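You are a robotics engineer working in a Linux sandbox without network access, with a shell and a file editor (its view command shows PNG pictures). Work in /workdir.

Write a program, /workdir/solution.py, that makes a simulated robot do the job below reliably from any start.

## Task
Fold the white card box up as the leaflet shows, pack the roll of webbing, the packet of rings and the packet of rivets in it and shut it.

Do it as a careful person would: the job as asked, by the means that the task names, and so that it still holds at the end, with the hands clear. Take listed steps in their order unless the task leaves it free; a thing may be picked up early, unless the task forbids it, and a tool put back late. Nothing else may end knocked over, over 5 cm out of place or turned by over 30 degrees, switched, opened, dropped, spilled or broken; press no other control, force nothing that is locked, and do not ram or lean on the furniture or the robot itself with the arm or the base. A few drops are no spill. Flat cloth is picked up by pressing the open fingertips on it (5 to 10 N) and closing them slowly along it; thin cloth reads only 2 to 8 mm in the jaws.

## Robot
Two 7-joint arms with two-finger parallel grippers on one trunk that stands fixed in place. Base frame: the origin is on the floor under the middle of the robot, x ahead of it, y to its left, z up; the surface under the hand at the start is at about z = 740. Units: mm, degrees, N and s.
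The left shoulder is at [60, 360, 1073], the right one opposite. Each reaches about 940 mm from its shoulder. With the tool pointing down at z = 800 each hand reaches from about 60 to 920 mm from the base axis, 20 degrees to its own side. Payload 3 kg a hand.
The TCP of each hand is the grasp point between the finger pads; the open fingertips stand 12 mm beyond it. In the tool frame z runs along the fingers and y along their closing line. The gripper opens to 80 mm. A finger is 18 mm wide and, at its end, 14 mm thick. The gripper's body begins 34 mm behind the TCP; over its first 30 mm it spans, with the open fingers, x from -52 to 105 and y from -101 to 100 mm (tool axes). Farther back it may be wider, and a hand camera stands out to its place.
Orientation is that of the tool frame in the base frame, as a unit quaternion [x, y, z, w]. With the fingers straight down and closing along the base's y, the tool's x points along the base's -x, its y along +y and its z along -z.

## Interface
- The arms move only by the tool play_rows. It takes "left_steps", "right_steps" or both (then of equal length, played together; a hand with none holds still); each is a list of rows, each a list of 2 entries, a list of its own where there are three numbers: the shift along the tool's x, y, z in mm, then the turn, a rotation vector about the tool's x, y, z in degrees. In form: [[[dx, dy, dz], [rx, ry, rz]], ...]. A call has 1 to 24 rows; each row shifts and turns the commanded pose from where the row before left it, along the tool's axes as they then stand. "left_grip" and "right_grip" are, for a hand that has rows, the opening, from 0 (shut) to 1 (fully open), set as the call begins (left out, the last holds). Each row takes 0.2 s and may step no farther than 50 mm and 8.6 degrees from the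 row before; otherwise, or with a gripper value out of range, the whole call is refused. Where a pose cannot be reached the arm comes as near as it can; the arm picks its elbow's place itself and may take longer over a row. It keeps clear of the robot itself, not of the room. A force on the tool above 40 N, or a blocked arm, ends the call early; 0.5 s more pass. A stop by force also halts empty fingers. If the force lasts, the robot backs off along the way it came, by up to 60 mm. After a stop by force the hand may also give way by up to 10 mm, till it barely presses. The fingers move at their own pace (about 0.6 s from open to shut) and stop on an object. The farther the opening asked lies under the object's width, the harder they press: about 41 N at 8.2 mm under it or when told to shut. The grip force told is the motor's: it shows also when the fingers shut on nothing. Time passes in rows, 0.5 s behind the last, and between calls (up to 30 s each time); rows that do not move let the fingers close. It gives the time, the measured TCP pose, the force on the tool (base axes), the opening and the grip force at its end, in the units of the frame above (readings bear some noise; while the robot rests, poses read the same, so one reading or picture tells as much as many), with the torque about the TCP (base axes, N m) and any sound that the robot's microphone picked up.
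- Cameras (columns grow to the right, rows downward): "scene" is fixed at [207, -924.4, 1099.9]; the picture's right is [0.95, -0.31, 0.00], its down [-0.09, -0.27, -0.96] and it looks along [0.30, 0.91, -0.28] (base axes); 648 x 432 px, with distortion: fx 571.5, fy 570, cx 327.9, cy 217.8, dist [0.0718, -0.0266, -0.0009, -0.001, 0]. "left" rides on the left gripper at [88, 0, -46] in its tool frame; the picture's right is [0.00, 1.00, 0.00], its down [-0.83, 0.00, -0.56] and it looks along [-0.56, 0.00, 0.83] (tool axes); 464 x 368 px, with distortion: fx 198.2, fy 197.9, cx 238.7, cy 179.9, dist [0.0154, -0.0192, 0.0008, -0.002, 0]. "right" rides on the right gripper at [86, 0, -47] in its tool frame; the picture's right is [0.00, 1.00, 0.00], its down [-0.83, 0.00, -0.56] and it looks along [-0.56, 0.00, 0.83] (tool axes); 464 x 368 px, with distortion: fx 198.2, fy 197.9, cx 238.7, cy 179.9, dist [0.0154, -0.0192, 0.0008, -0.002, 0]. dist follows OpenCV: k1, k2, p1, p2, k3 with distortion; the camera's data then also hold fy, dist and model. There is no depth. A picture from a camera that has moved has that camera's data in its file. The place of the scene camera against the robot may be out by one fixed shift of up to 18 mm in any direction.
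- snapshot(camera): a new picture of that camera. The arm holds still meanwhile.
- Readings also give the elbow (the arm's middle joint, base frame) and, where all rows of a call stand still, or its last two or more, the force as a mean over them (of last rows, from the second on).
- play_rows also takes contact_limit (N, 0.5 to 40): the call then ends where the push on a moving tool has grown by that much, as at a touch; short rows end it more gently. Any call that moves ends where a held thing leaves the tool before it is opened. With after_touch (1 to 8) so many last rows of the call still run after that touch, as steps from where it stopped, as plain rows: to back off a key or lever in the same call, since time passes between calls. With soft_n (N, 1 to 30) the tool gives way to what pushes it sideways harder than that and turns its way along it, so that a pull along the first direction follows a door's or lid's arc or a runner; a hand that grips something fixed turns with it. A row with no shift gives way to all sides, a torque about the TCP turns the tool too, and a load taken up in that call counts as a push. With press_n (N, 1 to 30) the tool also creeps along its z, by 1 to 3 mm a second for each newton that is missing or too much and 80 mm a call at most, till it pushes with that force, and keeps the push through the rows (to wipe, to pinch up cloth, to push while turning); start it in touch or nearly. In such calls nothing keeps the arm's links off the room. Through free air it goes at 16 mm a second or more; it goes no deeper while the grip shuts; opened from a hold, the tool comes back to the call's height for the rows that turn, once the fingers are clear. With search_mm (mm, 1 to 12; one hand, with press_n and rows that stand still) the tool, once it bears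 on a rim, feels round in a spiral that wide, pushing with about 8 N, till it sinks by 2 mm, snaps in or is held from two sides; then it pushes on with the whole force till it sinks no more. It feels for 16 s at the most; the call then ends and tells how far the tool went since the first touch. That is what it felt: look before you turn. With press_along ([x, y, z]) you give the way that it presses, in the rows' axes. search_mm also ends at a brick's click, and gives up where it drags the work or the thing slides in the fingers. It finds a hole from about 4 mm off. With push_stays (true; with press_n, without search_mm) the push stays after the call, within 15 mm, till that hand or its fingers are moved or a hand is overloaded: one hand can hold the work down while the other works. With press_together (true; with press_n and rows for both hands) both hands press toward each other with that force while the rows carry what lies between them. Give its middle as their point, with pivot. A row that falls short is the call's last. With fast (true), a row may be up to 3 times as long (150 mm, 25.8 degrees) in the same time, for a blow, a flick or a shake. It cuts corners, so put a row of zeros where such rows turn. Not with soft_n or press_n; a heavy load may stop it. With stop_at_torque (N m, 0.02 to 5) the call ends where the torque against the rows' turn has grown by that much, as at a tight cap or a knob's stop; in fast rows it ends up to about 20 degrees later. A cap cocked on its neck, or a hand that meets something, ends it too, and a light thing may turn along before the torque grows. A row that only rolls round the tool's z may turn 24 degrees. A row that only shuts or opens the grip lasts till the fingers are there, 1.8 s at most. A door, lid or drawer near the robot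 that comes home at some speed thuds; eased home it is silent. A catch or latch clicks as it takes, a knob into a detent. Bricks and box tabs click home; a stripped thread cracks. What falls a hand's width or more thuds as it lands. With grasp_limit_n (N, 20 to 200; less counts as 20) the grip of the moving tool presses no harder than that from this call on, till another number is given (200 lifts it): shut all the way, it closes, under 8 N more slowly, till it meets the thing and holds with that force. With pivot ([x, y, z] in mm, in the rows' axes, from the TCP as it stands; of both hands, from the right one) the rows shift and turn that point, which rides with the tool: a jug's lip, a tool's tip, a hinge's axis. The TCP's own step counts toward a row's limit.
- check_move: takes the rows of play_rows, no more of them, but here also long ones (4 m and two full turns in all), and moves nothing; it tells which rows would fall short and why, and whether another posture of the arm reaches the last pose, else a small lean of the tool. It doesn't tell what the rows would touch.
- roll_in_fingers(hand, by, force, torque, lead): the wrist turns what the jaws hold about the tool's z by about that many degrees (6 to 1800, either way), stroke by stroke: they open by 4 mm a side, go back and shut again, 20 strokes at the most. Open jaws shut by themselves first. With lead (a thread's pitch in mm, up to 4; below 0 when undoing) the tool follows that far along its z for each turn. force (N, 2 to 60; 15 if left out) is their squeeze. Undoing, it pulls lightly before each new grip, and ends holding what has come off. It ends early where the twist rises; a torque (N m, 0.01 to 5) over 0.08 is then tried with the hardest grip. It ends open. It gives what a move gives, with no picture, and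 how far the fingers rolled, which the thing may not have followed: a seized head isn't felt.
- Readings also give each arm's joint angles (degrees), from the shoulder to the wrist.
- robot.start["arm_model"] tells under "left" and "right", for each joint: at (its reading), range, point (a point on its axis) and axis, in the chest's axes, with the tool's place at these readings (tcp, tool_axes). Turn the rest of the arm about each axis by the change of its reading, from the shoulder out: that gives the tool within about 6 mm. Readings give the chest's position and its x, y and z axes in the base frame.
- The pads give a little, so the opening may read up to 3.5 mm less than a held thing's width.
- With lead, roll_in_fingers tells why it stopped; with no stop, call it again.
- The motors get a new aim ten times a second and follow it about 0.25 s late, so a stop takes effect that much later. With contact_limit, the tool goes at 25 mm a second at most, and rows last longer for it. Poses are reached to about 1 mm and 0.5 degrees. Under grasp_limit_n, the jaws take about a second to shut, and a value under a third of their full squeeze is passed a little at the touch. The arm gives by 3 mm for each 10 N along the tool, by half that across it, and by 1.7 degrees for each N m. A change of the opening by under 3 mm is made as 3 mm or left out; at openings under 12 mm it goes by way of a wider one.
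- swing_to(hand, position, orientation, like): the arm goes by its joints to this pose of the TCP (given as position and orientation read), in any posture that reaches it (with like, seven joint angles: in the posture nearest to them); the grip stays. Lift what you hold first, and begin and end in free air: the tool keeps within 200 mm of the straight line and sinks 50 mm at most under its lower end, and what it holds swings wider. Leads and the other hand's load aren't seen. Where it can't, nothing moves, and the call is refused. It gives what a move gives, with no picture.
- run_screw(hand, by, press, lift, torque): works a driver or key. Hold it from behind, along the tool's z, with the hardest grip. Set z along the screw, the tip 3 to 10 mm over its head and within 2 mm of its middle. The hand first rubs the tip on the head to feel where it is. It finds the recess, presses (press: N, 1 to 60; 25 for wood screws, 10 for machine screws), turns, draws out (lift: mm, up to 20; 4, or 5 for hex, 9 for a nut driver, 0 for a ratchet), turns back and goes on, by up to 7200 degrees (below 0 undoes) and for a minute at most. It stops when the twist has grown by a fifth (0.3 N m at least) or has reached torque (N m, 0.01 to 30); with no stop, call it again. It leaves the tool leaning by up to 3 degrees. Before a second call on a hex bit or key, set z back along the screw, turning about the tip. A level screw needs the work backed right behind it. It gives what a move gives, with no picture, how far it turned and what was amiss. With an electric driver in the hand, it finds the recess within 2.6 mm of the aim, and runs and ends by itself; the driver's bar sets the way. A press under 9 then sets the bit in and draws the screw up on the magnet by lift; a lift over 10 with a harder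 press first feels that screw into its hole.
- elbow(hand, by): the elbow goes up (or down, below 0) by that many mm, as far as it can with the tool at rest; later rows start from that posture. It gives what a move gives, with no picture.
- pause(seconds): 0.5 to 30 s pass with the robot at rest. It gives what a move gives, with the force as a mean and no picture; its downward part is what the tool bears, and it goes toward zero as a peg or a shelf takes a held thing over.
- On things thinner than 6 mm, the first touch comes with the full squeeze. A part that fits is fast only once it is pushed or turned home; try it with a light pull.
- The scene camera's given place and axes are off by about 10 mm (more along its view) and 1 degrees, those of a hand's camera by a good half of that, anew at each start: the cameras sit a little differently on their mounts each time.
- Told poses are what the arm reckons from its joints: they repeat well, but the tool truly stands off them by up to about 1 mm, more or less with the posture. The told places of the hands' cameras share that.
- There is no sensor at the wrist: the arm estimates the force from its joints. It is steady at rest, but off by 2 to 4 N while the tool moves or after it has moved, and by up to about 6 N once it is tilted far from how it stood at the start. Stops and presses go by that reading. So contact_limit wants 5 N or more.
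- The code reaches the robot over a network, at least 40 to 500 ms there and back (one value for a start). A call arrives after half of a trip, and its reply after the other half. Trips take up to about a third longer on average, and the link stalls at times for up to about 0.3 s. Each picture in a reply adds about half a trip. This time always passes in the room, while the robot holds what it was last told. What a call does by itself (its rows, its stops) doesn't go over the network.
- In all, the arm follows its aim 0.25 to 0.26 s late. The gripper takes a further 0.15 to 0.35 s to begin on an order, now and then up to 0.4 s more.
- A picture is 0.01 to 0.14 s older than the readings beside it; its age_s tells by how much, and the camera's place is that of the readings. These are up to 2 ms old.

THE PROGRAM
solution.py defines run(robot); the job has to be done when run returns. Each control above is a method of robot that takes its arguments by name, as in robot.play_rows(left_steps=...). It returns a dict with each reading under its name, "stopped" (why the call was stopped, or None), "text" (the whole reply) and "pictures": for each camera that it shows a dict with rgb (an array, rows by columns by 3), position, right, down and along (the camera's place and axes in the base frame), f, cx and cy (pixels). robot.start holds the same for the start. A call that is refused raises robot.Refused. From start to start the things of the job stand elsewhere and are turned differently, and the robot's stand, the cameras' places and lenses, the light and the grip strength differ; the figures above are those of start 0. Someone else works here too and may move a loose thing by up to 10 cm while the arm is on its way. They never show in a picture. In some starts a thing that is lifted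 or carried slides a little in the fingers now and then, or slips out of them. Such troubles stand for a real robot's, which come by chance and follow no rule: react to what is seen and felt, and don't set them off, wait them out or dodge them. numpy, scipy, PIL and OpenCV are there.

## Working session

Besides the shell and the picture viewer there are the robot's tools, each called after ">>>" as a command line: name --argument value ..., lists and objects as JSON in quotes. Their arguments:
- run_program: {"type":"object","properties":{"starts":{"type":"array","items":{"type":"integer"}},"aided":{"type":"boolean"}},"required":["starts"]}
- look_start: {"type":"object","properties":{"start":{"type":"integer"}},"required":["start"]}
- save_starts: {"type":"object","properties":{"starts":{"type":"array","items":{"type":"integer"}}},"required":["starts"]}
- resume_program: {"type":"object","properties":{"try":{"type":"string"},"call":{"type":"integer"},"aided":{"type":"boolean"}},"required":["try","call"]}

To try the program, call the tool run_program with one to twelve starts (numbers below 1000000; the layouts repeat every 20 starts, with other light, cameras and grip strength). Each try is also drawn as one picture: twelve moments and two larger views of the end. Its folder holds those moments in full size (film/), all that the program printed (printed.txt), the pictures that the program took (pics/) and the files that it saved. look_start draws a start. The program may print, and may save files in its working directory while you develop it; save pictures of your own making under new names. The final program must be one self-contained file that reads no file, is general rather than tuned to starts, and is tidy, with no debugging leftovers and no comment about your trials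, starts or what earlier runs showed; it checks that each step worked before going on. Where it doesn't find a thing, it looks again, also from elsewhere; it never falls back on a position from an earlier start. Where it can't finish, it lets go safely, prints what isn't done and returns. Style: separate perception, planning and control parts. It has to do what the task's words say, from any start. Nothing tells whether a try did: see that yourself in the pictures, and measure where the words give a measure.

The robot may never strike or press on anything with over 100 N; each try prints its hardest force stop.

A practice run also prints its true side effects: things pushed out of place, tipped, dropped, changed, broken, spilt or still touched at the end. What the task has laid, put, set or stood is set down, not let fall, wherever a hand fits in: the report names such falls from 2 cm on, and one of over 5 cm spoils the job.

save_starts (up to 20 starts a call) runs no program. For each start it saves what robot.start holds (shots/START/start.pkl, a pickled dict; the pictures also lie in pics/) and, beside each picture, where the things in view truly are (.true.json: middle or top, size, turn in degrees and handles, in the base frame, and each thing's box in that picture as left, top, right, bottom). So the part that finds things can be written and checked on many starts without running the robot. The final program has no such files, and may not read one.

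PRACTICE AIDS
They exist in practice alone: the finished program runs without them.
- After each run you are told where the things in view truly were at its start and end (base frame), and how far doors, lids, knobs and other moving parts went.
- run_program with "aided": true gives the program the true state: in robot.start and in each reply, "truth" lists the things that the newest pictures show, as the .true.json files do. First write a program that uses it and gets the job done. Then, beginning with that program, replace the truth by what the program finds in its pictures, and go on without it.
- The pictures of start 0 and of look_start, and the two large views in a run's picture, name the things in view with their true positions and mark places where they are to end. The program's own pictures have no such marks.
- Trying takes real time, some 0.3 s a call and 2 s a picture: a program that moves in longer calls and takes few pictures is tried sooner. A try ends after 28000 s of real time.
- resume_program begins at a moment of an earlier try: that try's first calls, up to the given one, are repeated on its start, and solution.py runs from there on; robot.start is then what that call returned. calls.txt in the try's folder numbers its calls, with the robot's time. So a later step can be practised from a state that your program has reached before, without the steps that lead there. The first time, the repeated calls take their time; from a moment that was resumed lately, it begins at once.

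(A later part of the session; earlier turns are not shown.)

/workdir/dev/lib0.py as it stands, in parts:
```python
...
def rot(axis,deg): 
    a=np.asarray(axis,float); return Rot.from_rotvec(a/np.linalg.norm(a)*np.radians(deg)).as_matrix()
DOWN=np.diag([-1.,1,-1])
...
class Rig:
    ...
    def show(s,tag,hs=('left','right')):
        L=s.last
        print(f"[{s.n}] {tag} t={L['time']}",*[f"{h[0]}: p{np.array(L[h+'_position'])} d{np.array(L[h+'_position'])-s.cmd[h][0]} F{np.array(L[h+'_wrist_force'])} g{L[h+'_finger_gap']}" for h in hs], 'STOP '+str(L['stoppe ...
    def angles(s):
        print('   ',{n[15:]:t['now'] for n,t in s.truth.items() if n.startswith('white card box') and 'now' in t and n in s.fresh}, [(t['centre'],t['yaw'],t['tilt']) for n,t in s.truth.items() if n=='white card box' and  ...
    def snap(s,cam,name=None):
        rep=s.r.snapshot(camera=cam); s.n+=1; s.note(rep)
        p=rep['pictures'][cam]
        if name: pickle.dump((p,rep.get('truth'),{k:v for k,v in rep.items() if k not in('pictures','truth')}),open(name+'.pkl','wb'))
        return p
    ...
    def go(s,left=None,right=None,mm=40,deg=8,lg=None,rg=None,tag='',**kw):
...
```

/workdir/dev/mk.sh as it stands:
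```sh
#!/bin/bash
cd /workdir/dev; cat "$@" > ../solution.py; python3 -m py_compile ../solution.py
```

>>> run_program --starts '[0]' --aided true

```text
start 0: the program ran to its end; ended at 22 s after 13 calls; force stops 0; side effects: none; picture: runs/002_start0/film.png
truly, at the start (base frame, mm): white card box middle [493.0, -49.0, 741.0], turned 0.0 degrees; roll of webbing middle [401.0, -391.0, 750.0], turned 9.0 degrees; white card box inside top [493.0, -48.0, 743.0], turned 0.0 degrees; packet of rings middle [683.0, -334.0, 750.0], turned 109.0 degrees; packet of rivets middle [546.0, 404.0, 750.0], turned -165.0 degrees; white card box lid middle [493.0, 170.0, 741.0], turned to 0.0 degrees (shut 90.0, open 0.0); white card box back wall middle [493.0, 63.0, 741.0], turned to -0.0 degrees (shut 90.0, open 0.0); white card box right lid wing middle [600.0, 173.0, 741.0], turned to 0.0 degrees (shut 90.0, open 0.0); white card box right back ear middle [610.0, 62.0, 741.0], turned to 0.0 degrees (shut 90.0, open 0.0); white card box left lid wing middle [386.0, 173.0, 741.0], turned to 0.0 degrees (shut 90.0, open 0.0); white card box lid flap middle [494.0, 272.0, 741.0], turned to 0.0 degrees (shut 90.0, open 0.0); white card box left back ear middle [376.0, 63.0, 741.0], turned to 0.0 degrees (shut 90.0, open 0.0); white card box inner wall middle [492.0, -219.0, 741.0], turned to -0.0 degrees (shut 90.0, open 0.0); white card box right side middle [610.0, -50.0, 741.0], turned to 0.0 degrees (shut 90.0, open 0.0); white card box wall top middle [492.0, -191.0, 741.0], turned to -0.0 degrees (shut 90.0, open 0.0); white card box front wall middle [493.0, -162.0, 741.0], turned to -0.0 degrees (shut 90.0, open 0.0)
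truly, at the end (base frame, mm): white card box middle [493.0, -49.0, 741.0], turned 0.0 degrees; roll of webbing middle [401.0, -391.0, 750.0], turned 9.0 degrees; white card box inside top [493.0, -48.0, 743.0], turned 0.0 degrees; packet of rings middle [683.0, -334.0, 750.0], turned 109.0 degrees; packet of rivets middle [546.0, 404.0, 750.0], turned -165.0 degrees; white card box lid flap middle [494.0, 272.0, 741.0], turned to 0.0 degrees (shut 90.0, open 0.0); white card box lid middle [493.0, 170.0, 741.0], turned to 0.0 degrees (shut 90.0, open 0.0); white card box left lid wing middle [386.0, 173.0, 741.0], turned to 0.0 degrees (shut 90.0, open 0.0); white card box right lid wing middle [600.0, 173.0, 741.0], turned to 0.0 degrees (shut 90.0, open 0.0); axle pin middle [460.0, -670.0, 766.0], turned -90.0 degrees; white card box back wall middle [493.0, 63.0, 741.0], turned to -0.0 degrees (shut 90.0, open 0.0); suitcase wheel middle [550.0, -645.0, 746.0], turned -90.0 degrees; white card box left back ear middle [376.0, 63.0, 741.0], turned to 0.0 degrees (shut 90.0, open 0.0); white card box right back ear middle [610.0, 62.0, 741.0], turned to 0.0 degrees (shut 90.0, open 0.0); suitcase wheel middle [645.0, -645.0, 746.0], turned -90.0 degrees; white card box left side middle [376.0, -49.0, 741.0], turned to 0.0 degrees (shut 90.0, open 0.0)
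truly, parts that move: white card box lid turns from 90 (shut) to 0 (open) degrees: 0 at the start, 0 to 0 on the way, 0 at the end; white card box back wall turns from 90 (shut) to 0 (open) degrees: -0 at the start, -0 to -0 on the way, -0 at the end; white card box right lid wing turns from 90 (shut) to 0 (open) degrees: 0 at the start, 0 to 0 on the way, 0 at the end; white card box right back ear turns from 90 (shut) to 0 (open) degrees: 0 at the start, 0 to 0 on the way, 0 at the end; white card box left lid wing turns from 90 (shut) to 0 (open) degrees: 0 at the start, 0 to 0 on the way, 0 at the end; white card box lid flap turns from 90 (shut) to 0 (open) degrees: 0 at the start, 0 to 0 on the way, 0 at the end; white card box left back ear turns from 90 (shut) to 0 (open) degrees: 0 at the start, 0 to 0 on the way, 0 at the end; white card box inner wall turns from 90 (shut) to 0 (open) degrees: -0 at the start, -0 to -0 on the way, -0 at the end
[1]  t=1.5 l: p[ 559.5  149.6 1000.2] d[-0.5 -0.4  0.2] F[ 1.   0.  -0.4] g80.0 r: p[ 479.5 -329.8 1049.5] d[-0.5  0.2 -0.5] F[-1.1  0.7  0.1] g80.0  
time: 1.5
left_position: [559.5, 149.6, 1000.2]
left_orientation: [0.0, 0.976, -0.001, 0.216]
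left_wrist_force: [1.0, 0.0, -0.4]
left_ft_torque: [-0.19, 0.2, 0.06]
left_finger_gap: 80.0
left_gripper_force: 0.1
left_joint angles: [16.9, -2.7, 5.5, 140.8, -26.3, 20.6, 45.5]
left_elbow: [122.2, 333.0, 1392.0]
right_position: [479.5, -329.8, 1049.5]
right_orientation: [-0.001, 1.0, 0.0, 0.0]
right_wrist_force: [-1.1, 0.7, 0.1]
right_ft_torque: [-0.07, -0.24, 0.1]
right_finger_gap: 80.0
right_gripper_force: 0.0
right_joint angles: [1.9, -20.6, 2.1, 143.8, 0.9, 56.7, 3.3]
right_elbow: [26.0, -357.9, 1398.0]
left joints allow a turn about the tool's z of: [250.0, -70.0]
right joints allow a turn about the tool's z of: [120.0, -260.0]
chest position: [0.2, -0.0, 1072.9]
chest axes: [[1.0, 0.0, 0.0], [0.0, 1.0, 0.0001], [0.0, -0.0001, 1.0]]
dict_keys(['stopped', 'text', 'time', 'left_position', 'left_orientation', 'left_wrist_force', 'left_ft_torque', 'left_finger_gap', 'left_gripper_force', 'left_joint angles', 'left_elbow', 'right_position', 'right_orientation', 'right_wrist_force', 'right_ft_torque', 'right_finger_gap', 'right_gripper_force', 'right_joint angles', 'right_elbow', "left joints allow a turn about the tool's z of", "right joints allow a turn about the tool's z of", 'chest position', 'chest axes', 'truth', 'pictures']) dict_keys([])
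[3]  t=5.0 l: p[ 539.5  149.9 1000.3] d[-0.5 -0.1  0.3] F[ 0.7 -0.3 -0.2] g80.0  
[5]  t=7.9 l: p[529.6 189.4 890.2] d[-0.4 -0.6  0.2] F[ 0.2 -0.9  1.3] g80.0 r: p[ 530.5 -129.5  889.4] d[ 0.5  0.5 -0.6] F[-3.5 -1.4  0. ] g80.0  
[8]  t=11.5 l: p[530.2 249.5 999.9] d[ 0.2 -0.5 -0.1] F[-0.7 -0.1 -0.9] g80.0 r: p[529.9 -20.1 890.1] d[-0.1 -0.1  0.1] F[-1.3  0.4 -0.8] g80.0  
[10]  t=16.6 l: p[479.8 250.2 899.5] d[-0.2  0.2 -0.5] F[ 1.4 -0.7 -1. ] g80.0 r: p[ 430.3 -558.7  959.7] d[ 0.3  1.3 -0.3] F[-1.7  0.1 -0.2] g80.0  
[12]  t=20.8 r: p[ 429.9 -560.3  959.5] d[-0.1 -0.3 -0.5] F[ 0.1 -0.7 -0.9] g80.0
```

```bash
cd /workdir; ls -R runs | head -60; cat runs/002_start0/calls.txt | cut -c1-200 | head -5
```

```text
runs:
002_start0

runs/002_start0:
calls.txt
f1.pkl
f2.pkl
film
film.png
leaf.pkl
pics
printed.txt
solution.py
top1.pkl
top2.pkl
top3.pkl
top4.pkl

runs/002_start0/film:
00_0s.png
01_5s.png
02_5s.png
03_12s.png
04_12s.png
05_17s.png
06_17s.png
07_17s.png
08_17s.png
09_21s.png
10_21s.png
11_22s.png

runs/002_start0/pics:
000_left.json
000_left.png
000_right.json
000_right.png
000_scene.json
000_scene.png
002_left.json
002_left.png
005_left.json
005_left.png
007_left.json
007_left.png
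008_right.json
008_right.png
011_right.json
011_right.png
014_scene.json
014_scene.png
016_scene.json
016_scene.png
1 1.5 s play_rows
2 2.0 s snapshot
3 5.0 s play_rows
4 5.4 s snapshot
5 7.9 s play_rows
```

```bash
cd /workdir; cat > dev/vw.py <<'E'
import sys,pickle,numpy as np
from PIL import Image
# usage: vw.py out scale cols file[:x0,y0,x1,y1] ...
out,sc,cols=sys.argv[1],float(sys.argv[2]),int(sys.argv[3]); ims=[]
for a in sys.argv[4:]:
    f,*c=a.split(':')
    im=Image.fromarray(pickle.load(open(f,'rb'))[0]['rgb']) if f.endswith('.pkl') else Image.open(f).convert('RGB')
    if c: im=im.crop(tuple(map(int,c[0].split(','))))
    ims.append(im.resize((int(im.width*sc),int(im.height*sc)),Image.LANCZOS))
W=max(i.width for i in ims);H=max(i.height for i in ims)
G=Image.new('RGB',(W*cols,H*((len(ims)+cols-1)//cols)))
for k,i in enumerate(ims): G.paste(i,(k%cols*W,k//cols*H))
G.save('/workdir/view/'+out+'.png')
E
cd runs/002_start0; python3 ../../dev/vw.py a 2 2 leaf.pkl top2.pkl top3.pkl top4.pkl; python3 ../../dev/vw.py b 1.3 2 f1.pkl f2.pkl
```

```text
(no output)
```

View /workdir/view/a.png

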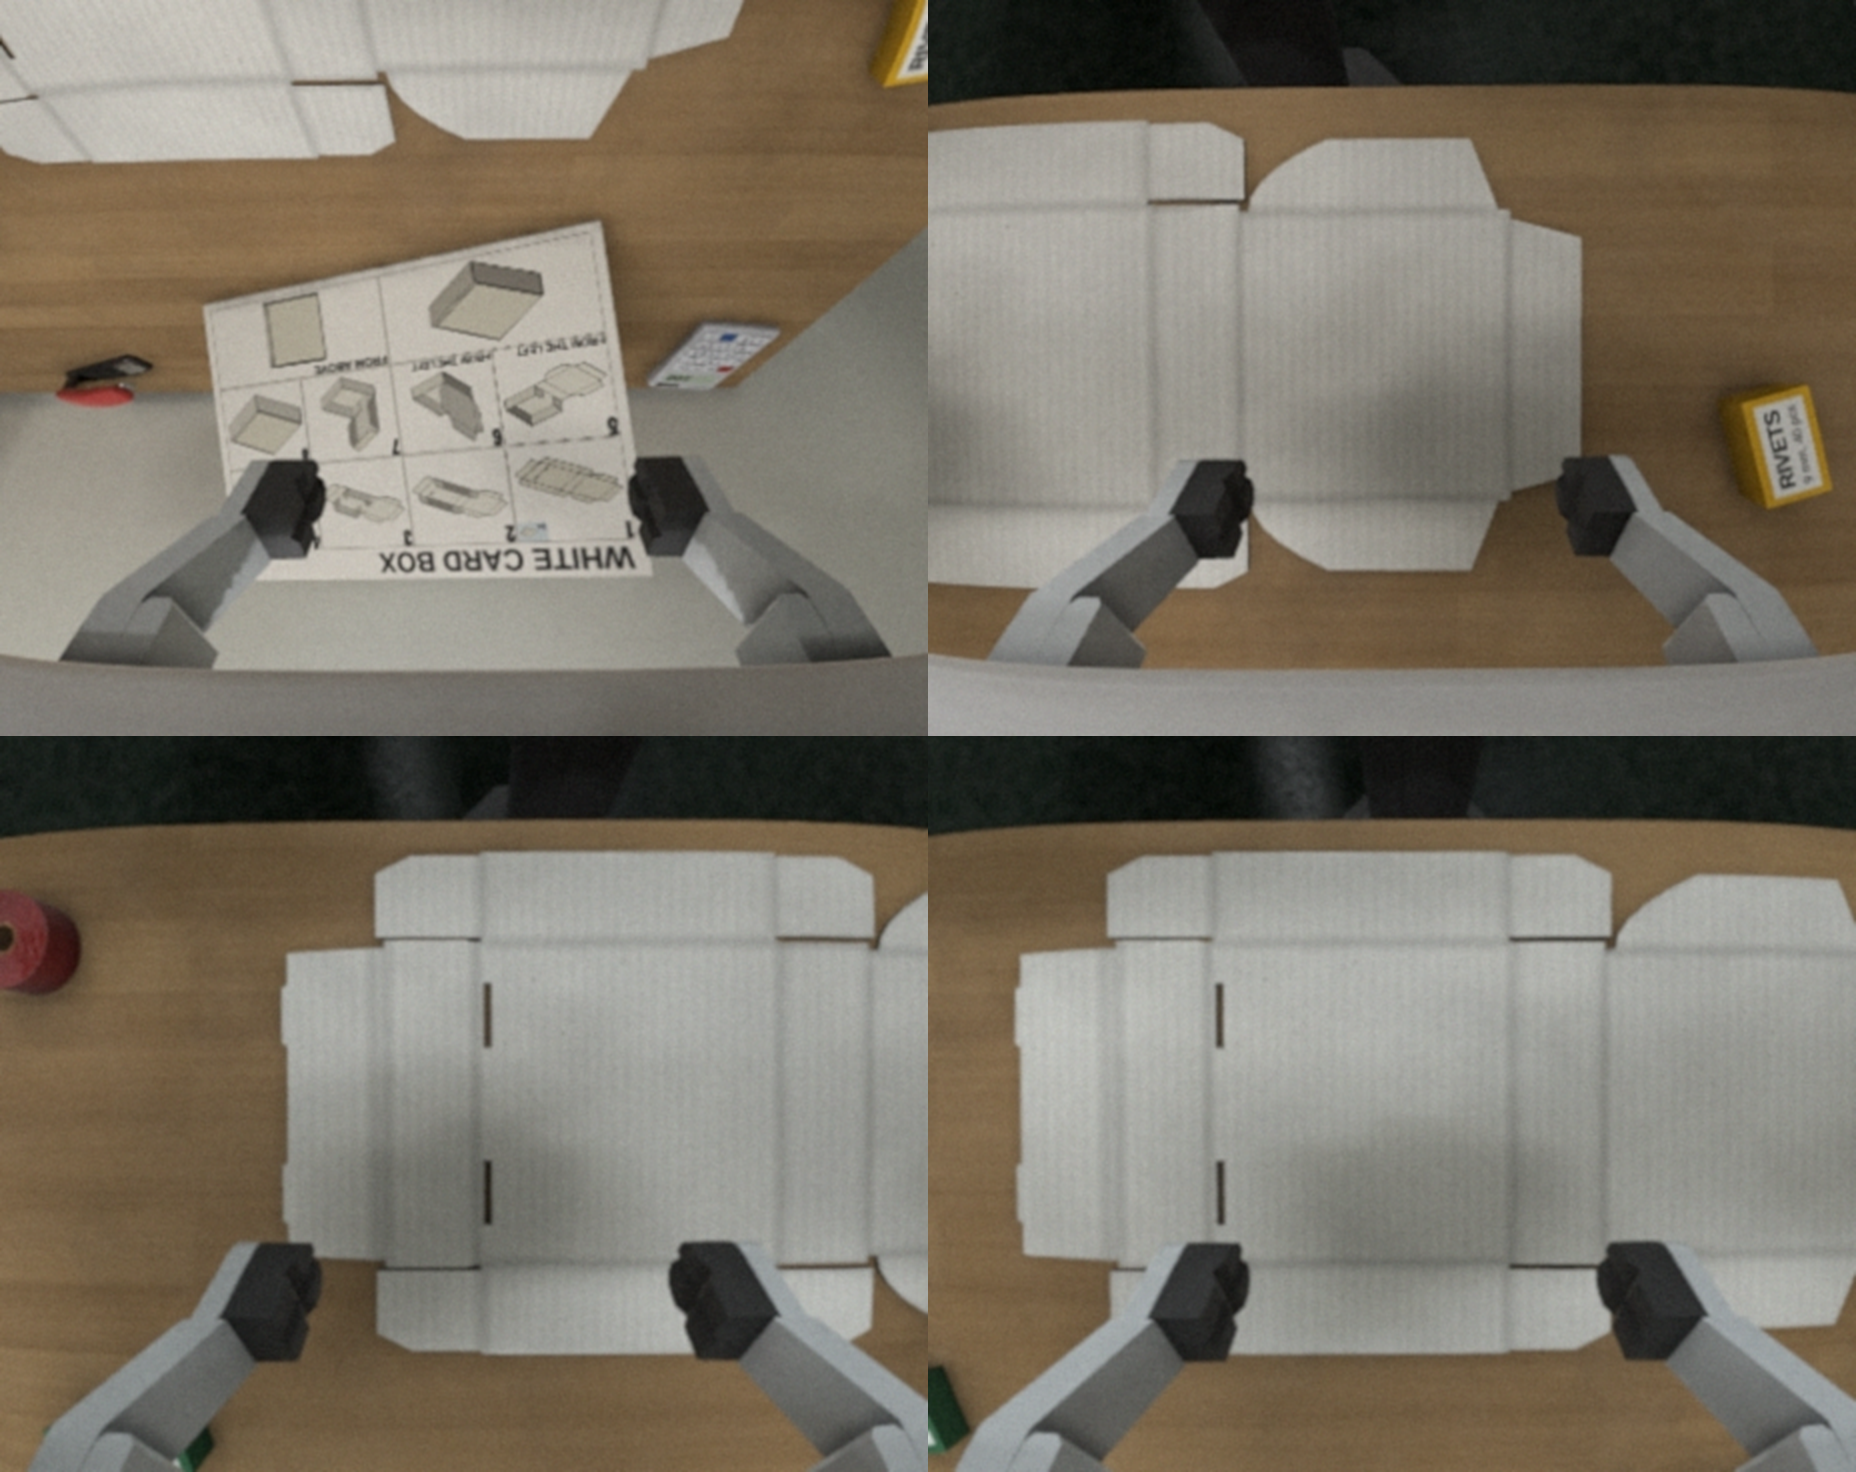

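View /workdir/view/b.png

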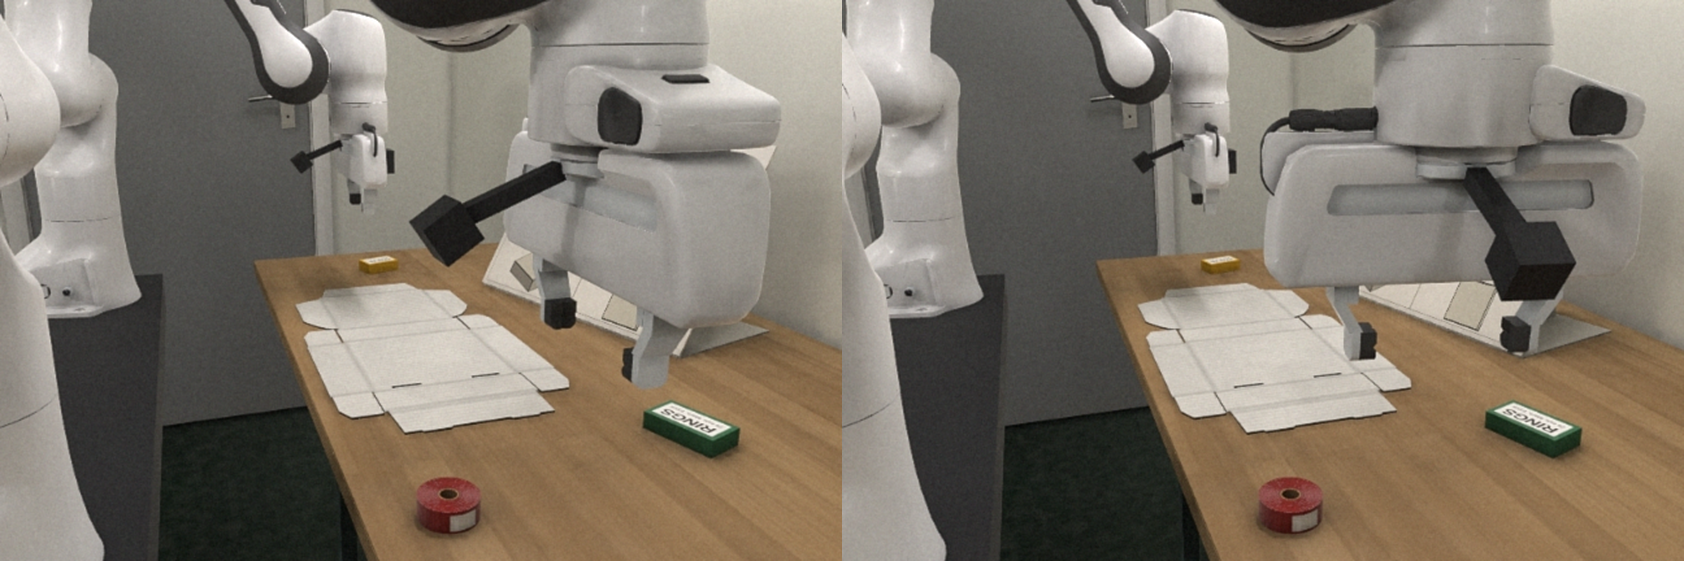

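```bash
cd /workdir; cat > dev/cam.py <<'E'
import numpy as np, cv2
def project(pic,P):
    P=np.asarray(P,float); d=P-np.asarray(pic['position'])
    z=d@np.asarray(pic['along']); x=d@np.asarray(pic['right'])/z; y=d@np.asarray(pic['down'])/z
    k1,k2,p1,p2,k3=pic['dist']; r2=x*x+y*y; s=1+k1*r2+k2*r2*r2+k3*r2**3
    xd=x*s+2*p1*x*y+p2*(r2+2*x*x); yd=y*s+p1*(r2+2*y*y)+2*p2*x*y
    uv=np.stack([pic['f']*xd+pic['cx'],pic['fy']*yd+pic['cy']],-1)
    uv[(z<=0)|(r2>2.6)]=-1e4
    return uv
def ortho(pic,O,ex,ey,xr,yr,s):
    xs=np.arange(xr[0],xr[1],1/s); ys=np.arange(yr[0],yr[1],1/s)
    P=np.asarray(O)+xs[:,None,None]*np.asarray(ex)+ys[None,:,None]*np.asarray(ey)
    uv=project(pic,P).astype(np.float32)
    return cv2.remap(pic['rgb'],uv[...,0],uv[...,1],cv2.INTER_CUBIC)
E
cat > /tmp/o.py <<'E'
import sys,pickle; sys.path.insert(0,'/workdir/dev')
from cam import *
out=[]
for n,yr in(('top3',(-210,150)),('top2',(60,420))):
    p=pickle.load(open(f'/workdir/runs/002_start0/{n}.pkl','rb'))[0]
    im=ortho(p,[493,-49,743],[1,0,0],[0,1,0],(-160,20),yr,4).copy()
    for x in range(-160,20,10):
        cv2.line(im,(0,(x+160)*4),(im.shape[1],(x+160)*4),(255,0,0) if x%50==0 else (0,160,255),1) if x%50==0 else None
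        cv2.putText(im,str(x),(0,(x+160)*4+4),0,.35,(255,255,0))
        for y in range(yr[0],yr[1],10): cv2.circle(im,((y-yr[0])*4,(x+160)*4),1,(0,0,255),-1)
    for y in range(yr[0],yr[1],10): cv2.putText(im,str(y),((y-yr[0])*4-12,12),0,.35,(255,255,0))
    out.append(im)
cv2.imwrite('/workdir/view/a.png',np.vstack(out)[...,::-1])
E
python3 /tmp/o.py
```

```text
(no output)
```

View /workdir/view/a.png

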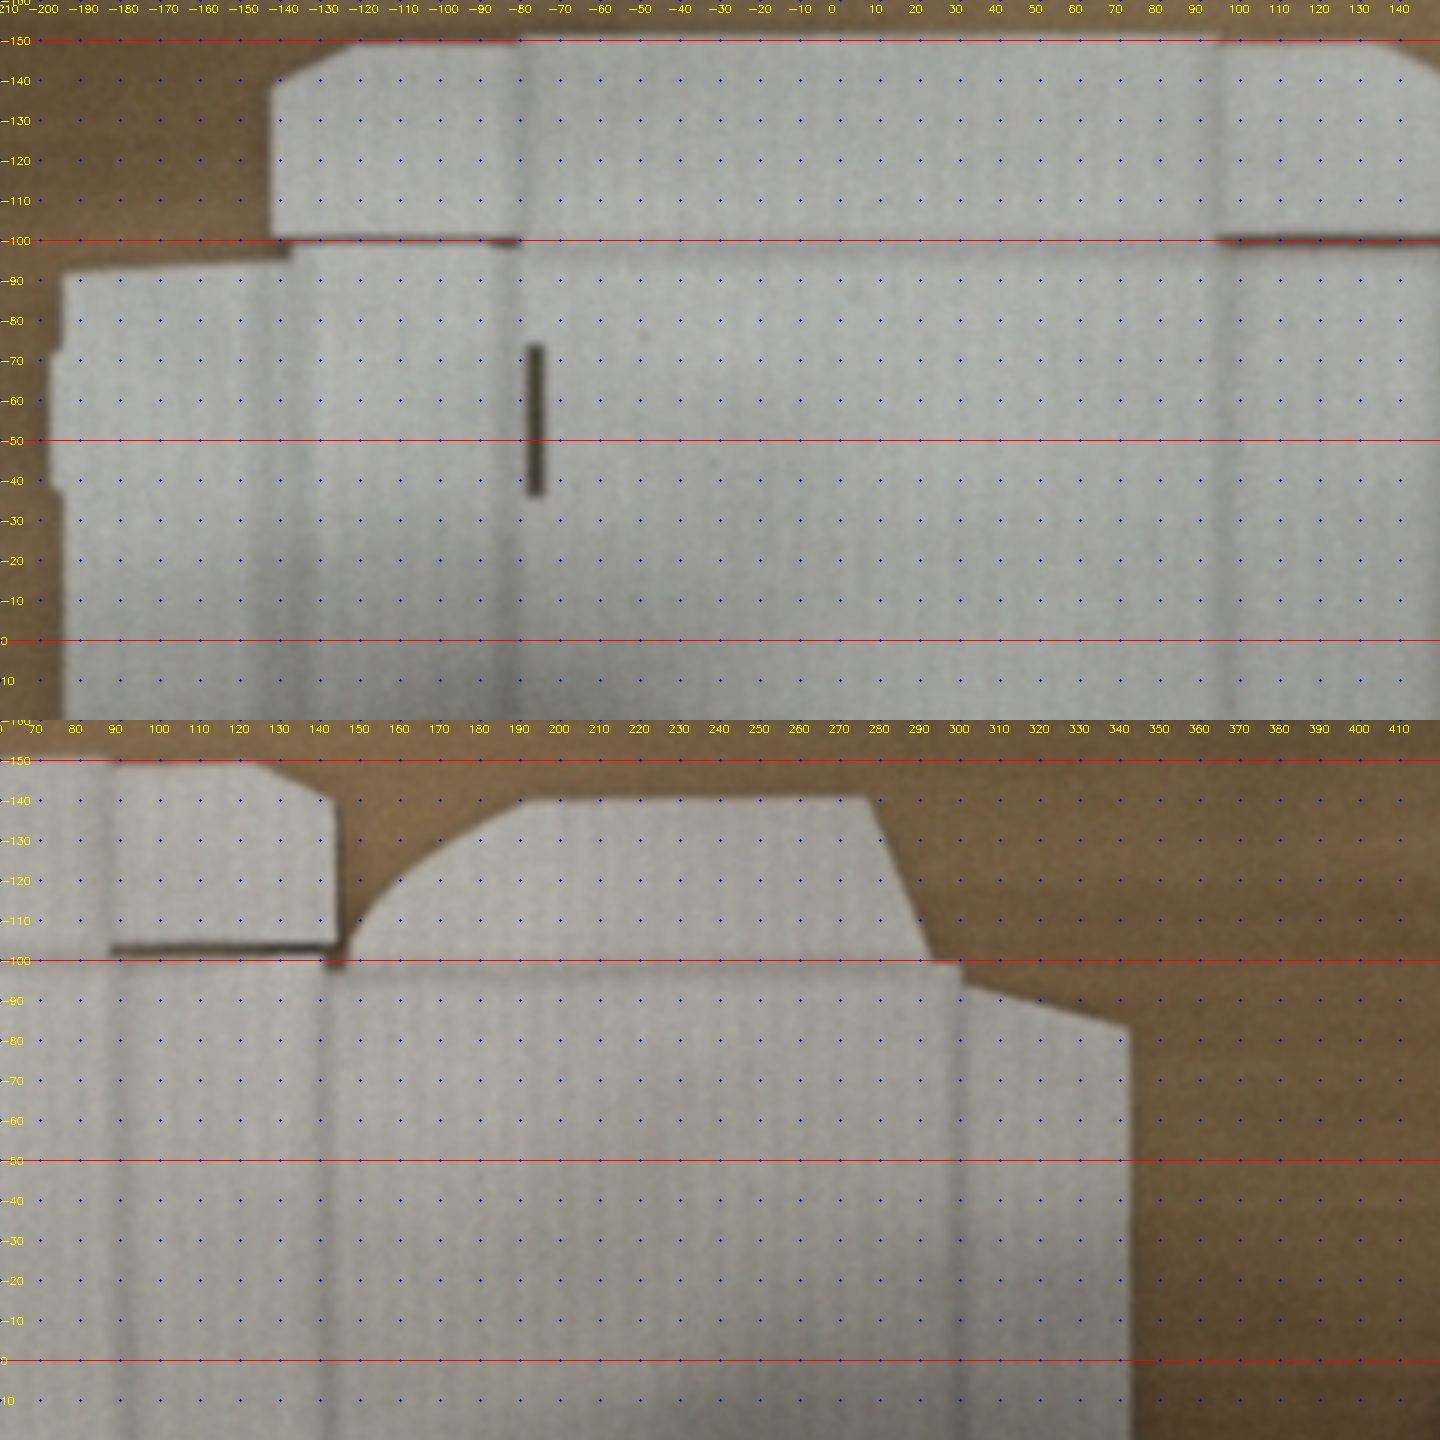

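```bash
cd /workdir/dev; cat > e2.py <<'E'
def run(robot):
    g=Rig(robot)
    O=np.array([493,-49,740.]); B=lambda x,y,z:O+[x,y,z]
    RL=rot(Z,90)@DOWN
    RL=rot(X,-20)@rot(Z,90)@DOWN
    g.go(left=[(B(20,120,120),RL),(B(20,120,30),RL)],right=[(B(-160,-30,200),DOWN),(B(-160,-30,22),DOWN)],lg=0,rg=0)
    r=g.go(left=[(B(20,120,10),None)],mm=4,contact_limit=8); print(r['text'])
    g.go(left=[(None,None)]*3,press_n=15,push_stays=True,press_along=list(RL.T@-Z))
    g.go(right=[(B(-160,-30,8),None)],mm=2,contact_limit=5)
    g.go(right=[(None,None)]*3)
    for k in range(4):
        g.go(right=[(g.cmd['right'][0]+[0,0,.4],None)]*3)
    g.show('both')
    g.go(right=[(B(-160,-30,12.5),None)]*3)
    g.go(right=[(B(-148,-30,12.5),None)],mm=1,contact_limit=5)
    g.go(right=[(None,None)]*3)
    g.snap('scene','a');g.angles()
    p=g.cmd['right'][0]-O; r0=-91.5-p[0]-9
    def tip(a,r): return B(-91.5-r*np.cos(np.radians(a))-9,-30,12.5+r*np.sin(np.radians(a)))
    g.go(right=[(tip(a,r0-.3),None) for a in range(3,31,3)])
    g.snap('scene','b');g.angles()
    for top in (60,90,120,150):
        g.go(right=[(tip(a,40),None) for a in range(25,top+1,5)])
        g.snap('scene',f'c{top}');g.angles()
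        g.go(right=[(tip(a,40),None) for a in range(top,14,-5)])
        g.snap('scene');g.angles()
    robot.pause(seconds=20)
    g.snap('scene');g.angles()
E
./mk.sh lib0.py e2.py
```

```text
(no output)
```

>>> run_program --starts '[0]' --aided true

```text
start 0: the program ran to its end; ended at 92 s after 35 calls; force stops 1, the hardest at 40 N; side effects: set box back is still touched; picture: runs/003_start0/film.png
truly, at the start (base frame, mm): white card box middle [493.0, -49.0, 741.0], turned 0.0 degrees; roll of webbing middle [401.0, -391.0, 750.0], turned 9.0 degrees; white card box inside top [493.0, -48.0, 743.0], turned 0.0 degrees; packet of rings middle [683.0, -334.0, 750.0], turned 109.0 degrees; packet of rivets middle [546.0, 404.0, 750.0], turned -165.0 degrees; white card box lid middle [493.0, 170.0, 741.0], turned to 0.0 degrees (shut 90.0, open 0.0); white card box back wall middle [493.0, 63.0, 741.0], turned to -0.0 degrees (shut 90.0, open 0.0); white card box right lid wing middle [600.0, 173.0, 741.0], turned to 0.0 degrees (shut 90.0, open 0.0); white card box right back ear middle [610.0, 62.0, 741.0], turned to 0.0 degrees (shut 90.0, open 0.0); white card box left lid wing middle [386.0, 173.0, 741.0], turned to 0.0 degrees (shut 90.0, open 0.0); white card box lid flap middle [494.0, 272.0, 741.0], turned to 0.0 degrees (shut 90.0, open 0.0); white card box left back ear middle [376.0, 63.0, 741.0], turned to 0.0 degrees (shut 90.0, open 0.0); white card box inner wall middle [492.0, -219.0, 741.0], turned to -0.0 degrees (shut 90.0, open 0.0); white card box right side middle [610.0, -50.0, 741.0], turned to 0.0 degrees (shut 90.0, open 0.0); white card box wall top middle [492.0, -191.0, 741.0], turned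 to -0.0 degrees (shut 90.0, open 0.0); white card box front wall middle [493.0, -162.0, 741.0], turned to -0.0 degrees (shut 90.0, open 0.0)
truly, at the end (base frame, mm): white card box middle [498.0, -49.0, 741.0], turned 1.0 degrees; roll of webbing middle [401.0, -391.0, 750.0], turned 9.0 degrees; white card box inside top [498.0, -48.0, 743.0], turned 1.0 degrees; packet of rings middle [683.0, -334.0, 750.0], turned 109.0 degrees; packet of rivets middle [546.0, 404.0, 750.0], turned -165.0 degrees; white card box back wall middle [497.0, 63.0, 741.0], turned to -0.0 degrees (shut 90.0, open 0.0); white card box left side middle [381.0, -51.0, 742.0], turned to 0.5 degrees (shut 90.0, open 0.0); white card box left front ear middle [382.0, -163.0, 742.0], turned to 0.0 degrees (shut 90.0, open 0.0); white card box lid middle [496.0, 170.0, 741.0], turned to 0.0 degrees (shut 90.0, open 0.0); white card box right back ear middle [614.0, 64.0, 742.0], turned to 0.0 degrees (shut 90.0, open 0.0); white card box left back ear middle [380.0, 61.0, 742.0], turned to 0.0 degrees (shut 90.0, open 0.0); white card box right lid wing middle [603.0, 174.0, 742.0], turned to 0.0 degrees (shut 90.0, open 0.0); white card box right side middle [615.0, -48.0, 742.0], turned to 0.0 degrees (shut 90.0, open 0.0); white card box left lid wing middle [389.0, 172.0, 742.0], turned to 0.0 degrees (shut 90.0, open 0.0); white card box front wall middle [499.0, -162.0, 741.0], turned to -0.0 degrees (shut 90.0, open 0.0); white card box wall top middle [500.0, -191.0, 741.0], turned to -0.0 degrees (shut 90.0, open 0.0)
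truly, parts that move: white card box lid turns from 90 (shut) to 0 (open) degrees: 0 at the start, 0 to 0.3 on the way, 0 at the end; white card box back wall turns from 90 (shut) to 0 (open) degrees: -0 at the start, -0 to -0 on the way, -0 at the end; white card box right lid wing turns from 90 (shut) to 0 (open) degrees: 0 at the start, 0 to 0 on the way, 0 at the end; white card box right back ear turns from 90 (shut) to 0 (open) degrees: 0 at the start, 0 to 0 on the way, 0 at the end; white card box left lid wing turns from 90 (shut) to 0 (open) degrees: 0 at the start, 0 to 0 on the way, 0 at the end; white card box lid flap turns from 90 (shut) to 0 (open) degrees: 0 at the start, 0 to 0 on the way, 0 at the end; white card box left back ear turns from 90 (shut) to 0 (open) degrees: 0 at the start, 0 to 0 on the way, 0 at the end; white card box inner wall turns from 90 (shut) to 0 (open) degrees: -0 at the start, -0 to -0 on the way, -0 at the end
ft side': 0.5, 'left front ear': 0.0} [([497.0, -49.0, 741.0], 1.0, 0)]
[20]  t=38.2 r: p[393.2 -79.  792.5] d[0.7 0.  0. ] F[-1.4  0.2 -1.6] g0.0  
    {'lid': 0.0, 'back wall': -0.0, 'right lid wing': 0.0, 'right back ear': 0.0, 'left lid wing': 0.0, 'left back ear': 0.0, 'right side': 0.0, 'wall top': -0.0, 'front wall': 0.0, 'left side': 0.5, 'left front ear': 0.0} [([497.0, -49.0, 741.0], 1.0, 0)]
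[22]  t=42.9 r: p[354.4 -78.8 763.3] d[0.5 0.2 0.4] F[-0.9 -0.6  0.4] g0.0  
    {'lid': 0.0, 'back wall': -0.0, 'right lid wing': 0.0, 'right back ear': 0.0, 'left lid wing': 0.0, 'left back ear': 0.0, 'right side': 0.0, 'wall top': -0.0, 'front wall': -0.0, 'left side': 0.5, 'left front ear': 0.0} [([497.0, -49.0, 741.0], 1.0, 0)]
[24]  t=48.4 r: p[413.2 -79.2 787.5] d[ 0.7 -0.2  0.4] F[-2.3  0.2 -0.7] g0.0  
    {'lid': 0.0, 'back wall': -0.0, 'right lid wing': 0.0, 'right back ear': 0.0, 'left lid wing': 0.0, 'left back ear': 0.0, 'right side': 0.0, 'wall top': -0.0, 'front wall': -0.0, 'left side': 0.5, 'left front ear': 0.0} [([497.0, -49.0, 741.0], 1.0, 0)]
[26]  t=54.2 r: p[354.4 -78.6 762.7] d[ 0.5  0.4 -0.2] F[-2.7 -0.8 -0.4] g0.0  
    {'lid': 0.0, 'back wall': -0.0, 'right lid wing': 0.0, 'right back ear': 0.0, 'left lid wing': 0.0, 'left back ear': 0.0, 'right side': 0.0, 'wall top': -0.0, 'front wall': 0.0, 'left side': 0.5, 'left front ear': 0.0} [([498.0, -49.0, 741.0], 1.0, 0)]
[28]  t=60.7 r: p[423.9 -78.8 778.1] d[ 0.8  0.2 -0.1] F[-2.8 -0.1  0.1] g0.0  
[29]  t=62.0 r: p[428.  -78.7 772.9] d[0.9 0.3 0.4] F[-2.5 -1.6  1.1] g0.0  
    {'lid': 0.0, 'back wall': -0.0, 'right lid wing': 0.0, 'right back ear': 0.0, 'left back ear': 0.0, 'inner wall': -0.0, 'right side': 0.0, 'wall top': -0.0, 'front wall': 0.0, 'left side': 0.5, 'left front ear': 0.0} [([498.0, -49.0, 741.0], 1.0, 0)]
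[31]  t=68.2 r: p[360.6 -79.1 775.3] d[ 0.9 -0.1 -0.1] F[-1.8 -0.5 -0.8] g0.0  
[32]  t=70.0 r: p[355.2 -78.7 763.1] d[1.3 0.3 0.2] F[-1.5  0.9  0.9] g0.0  
    {'lid': 0.0, 'back wall': -0.0, 'right lid wing': 0.0, 'right back ear': 0.0, 'left lid wing': 0.0, 'left back ear': 0.0, 'right side': 0.0, 'wall top': -0.0, 'front wall': 0.0, 'left side': 0.5, 'left front ear': 0.0} [([498.0, -49.0, 741.0], 1.0, 0)]
    {'lid': 0.0, 'back wall': -0.0, 'right lid wing': 0.0, 'right back ear': 0.0, 'left lid wing': 0.0, 'left back ear': 0.0, 'right side': 0.0, 'wall top': -0.0, 'front wall': -0.0, 'left side': 0.5, 'left front ear': 0.0} [([498.0, -49.0, 741.0], 1.0, 0)]
```

```bash
cd /workdir; grep -v "^left_\|^right_\|chest\|allow" runs/003_start0/printed.txt | head -22 | cut -c1-260
```

```text
[1]  t=3.7 l: p[513.   71.4 769.7] d[ 0.   0.4 -0.3] F[ 0.7 -2.1  0.6] g0.0 r: p[333.4 -78.9 762.3] d[0.4 0.1 0.3] F[-2.5 -1.2  0.2] g0.0  
[2]  t=5.6 l: p[512.6  71.1 757.6] d[-0.4  0.1  7.6] F[ 0.9 -0.1  0.7] g0.0 STOP stopped in row 5 (left hand): the force on the tool changed by as much as was asked; the commanded pose now lies on the row's line, as far along as the tool got 
time: 5.6
stopped in row 5 (left hand): the force on the tool changed by as much as was asked; the commanded pose now lies on the row's line, as far along as the tool got
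[3]  t=7.2 l: p[512.8  70.9 757.2] d[ 0.2 -0.2 -0.4] F[-3.4  1.3 14.8] g0.0  
[4]  t=9.3 r: p[333.2 -79.7 752.5] d[ 0.2 -0.7  4.5] F[-1.7 -0.5  0.3] g5.8 STOP stopped in row 7 (right hand): the force on the tool passed its limit at 40 N (the readings are from after the stop); the commanded pose is now the measured one 
[5]  t=10.8 r: p[333.1 -79.5 752.4] d[-0.1  0.2 -0.1] F[-1.9  0.1  0.9] g0.0  
[6]  t=12.4 r: p[333.1 -79.5 752.4] d[-0.1  0.2 -0.5] F[-1.8  0.3  1.2] g0.0  
[7]  t=13.9 r: p[333.3 -79.9 753.5] d[ 0.1 -0.2  0.2] F[-1.3  0.1  0.6] g0.0  
[8]  t=15.4 r: p[333.3 -79.8 753.5] d[ 0.1 -0.1 -0.2] F[-1.4  0.1  0.9] g0.0  
[9]  t=16.9 r: p[333.3 -79.8 753.5] d[ 0.1 -0.1 -0.6] F[-1.2  0.   0.7] g0.0  
[9] both t=16.9 l: p[512.8  70.9 757.6] d[0.  0.  0.4] F[ 0.9 -0.6  0.5] g0.0 r: p[333.3 -79.8 753.5] d[ 0.1 -0.1 -0.6] F[-1.2  0.   0.7] g0.0  
[10]  t=18.4 r: p[333.7 -79.  752.4] d[ 0.7  0.  -0.1] F[-2.1 -0.5  0.9] g0.0  
[11]  t=21.8 r: p[345.  -79.2 752.5] d[ 0.  -0.2  0. ] F[-3.1 -0.2  0.3] g0.0  
[12]  t=23.2 r: p[345.1 -79.3 752.5] d[ 0.1 -0.3  0. ] F[-3.3 -0.2  0.1] g0.0  
    {'lid': 0.0, 'back wall': -0.0, 'right lid wing': 0.0, 'right back ear': 0.0, 'left lid wing': 0.0, 'left back ear': 0.0, 'right side': 0.0, 'wall top': -0.0, 'front wall': 0.0, 'left side': -0.0, 'left front ear': 0.0} [([496.0, -49.0, 741.0], 0.0, 0)]
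[14]  t=26.8 r: p[352.4 -78.7 776.1] d[0.8 0.3 0. ] F[-3.2 -0.9 -0.5] g0.0  
    {'lid': 0.0, 'back wall': -0.0, 'right lid wing': 0.0, 'right back ear': 0.0, 'left lid wing': 0.0, 'left back ear': 0.0, 'right side': 0.0, 'wall top': -0.0, 'front wall': -0.0, 'left side': 0.5, 'left front ear': 0.0} [([497.0, -49.0, 741.0], 1.0, 0)]
[16]  t=29.9 r: p[372.9 -78.4 787.3] d[0.4 0.6 0.2] F[-2.8 -0.6 -1.7] g0.0  
    {'lid': 0.0, 'back wall': -0.0, 'right lid wing': 0.0, 'right back ear': 0.0, 'left lid wing': 0.0, 'left back ear': 0.0, 'right side': 0.0, 'wall top': -0.0, 'front wall': 0.0, 'left side': 0.5, 'left front ear': 0.0} [([497.0, -49.0, 741.0], 1.0, 0)]
[18]  t=33.5 r: p[354.7 -79.2 763.1] d[ 0.8 -0.2  0.2] F[-1.4  2.1 -0.8] g0.0  
    {'lid': 0.0, 'back wall': -0.0, 'right lid wing': 0.0, 'right back ear': 0.0, 'left lid wing': 0.0, 'left back ear': 0.0, 'right side': 0.0, 'wall top': -0.0, 'front wall': 0.0, 'left side': 0.5, 'left front ear': 0.0} [([497.0, -49.0, 741.0], 1.0, 0)]
```

```bash
cd /workdir/dev; cat > e2.py <<'E'
def run(robot):
    g=Rig(robot)
    O=np.array([493,-49,740.]); B=lambda x,y,z:O+[x,y,z]
    RL=rot(X,-20)@rot(Z,90)@DOWN
    g.go(left=[(B(20,120,120),RL),(B(20,120,23),RL)],right=[(B(-160,-30,200),DOWN),(B(-160,-30,16),DOWN)],lg=0,rg=0)
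    g.go(right=[(B(-160,-30,10),None)],mm=.5,contact_limit=5)
    g.go(right=[(B(-160,-30,13),None)]*2)
    g.go(left=[(B(20,120,12),None)],mm=1)
    g.go(right=[(B(-148,-30,13),None)],mm=.7,contact_limit=5)
    g.go(right=[(None,None)]*3)
    g.show('both')
    g.snap('scene','a');g.angles()
    p=g.cmd['right'][0]-O; r0=-91.5-p[0]-9;print(r0)
    def tip(a,r): return B(-91.5-r*np.cos(np.radians(a))-9,-30,13+r*np.sin(np.radians(a)))
    g.go(right=[(tip(a,r0-.5),None) for a in range(3,31,3)])
    g.snap('scene','b');g.angles()
    for top in (60,90,120,150):
        g.go(right=[(tip(a,40),None) for a in range(25,top+1,6)]+[(tip(top,40),None)])
        g.snap('scene',f'c{top}');g.angles()
        g.go(right=[(tip(a,40),None) for a in range(top,14,-6)])
        g.snap('scene');g.angles()
    robot.pause(seconds=20)
    g.snap('scene');g.angles()
E
sed -i "s/if n.startswith('white card box') and 'now' in t and n in s.fresh}/if n.startswith('white card box') and 'now' in t and n in s.fresh and abs(t['now'])>.4}/; s/'STOP '+str(L\['stopped'\]) if/'STOP '+str(L['stopped'])[11:90] if/" lib0.py
./mk.sh lib0.py e2.py
```

```text
(no output)
```

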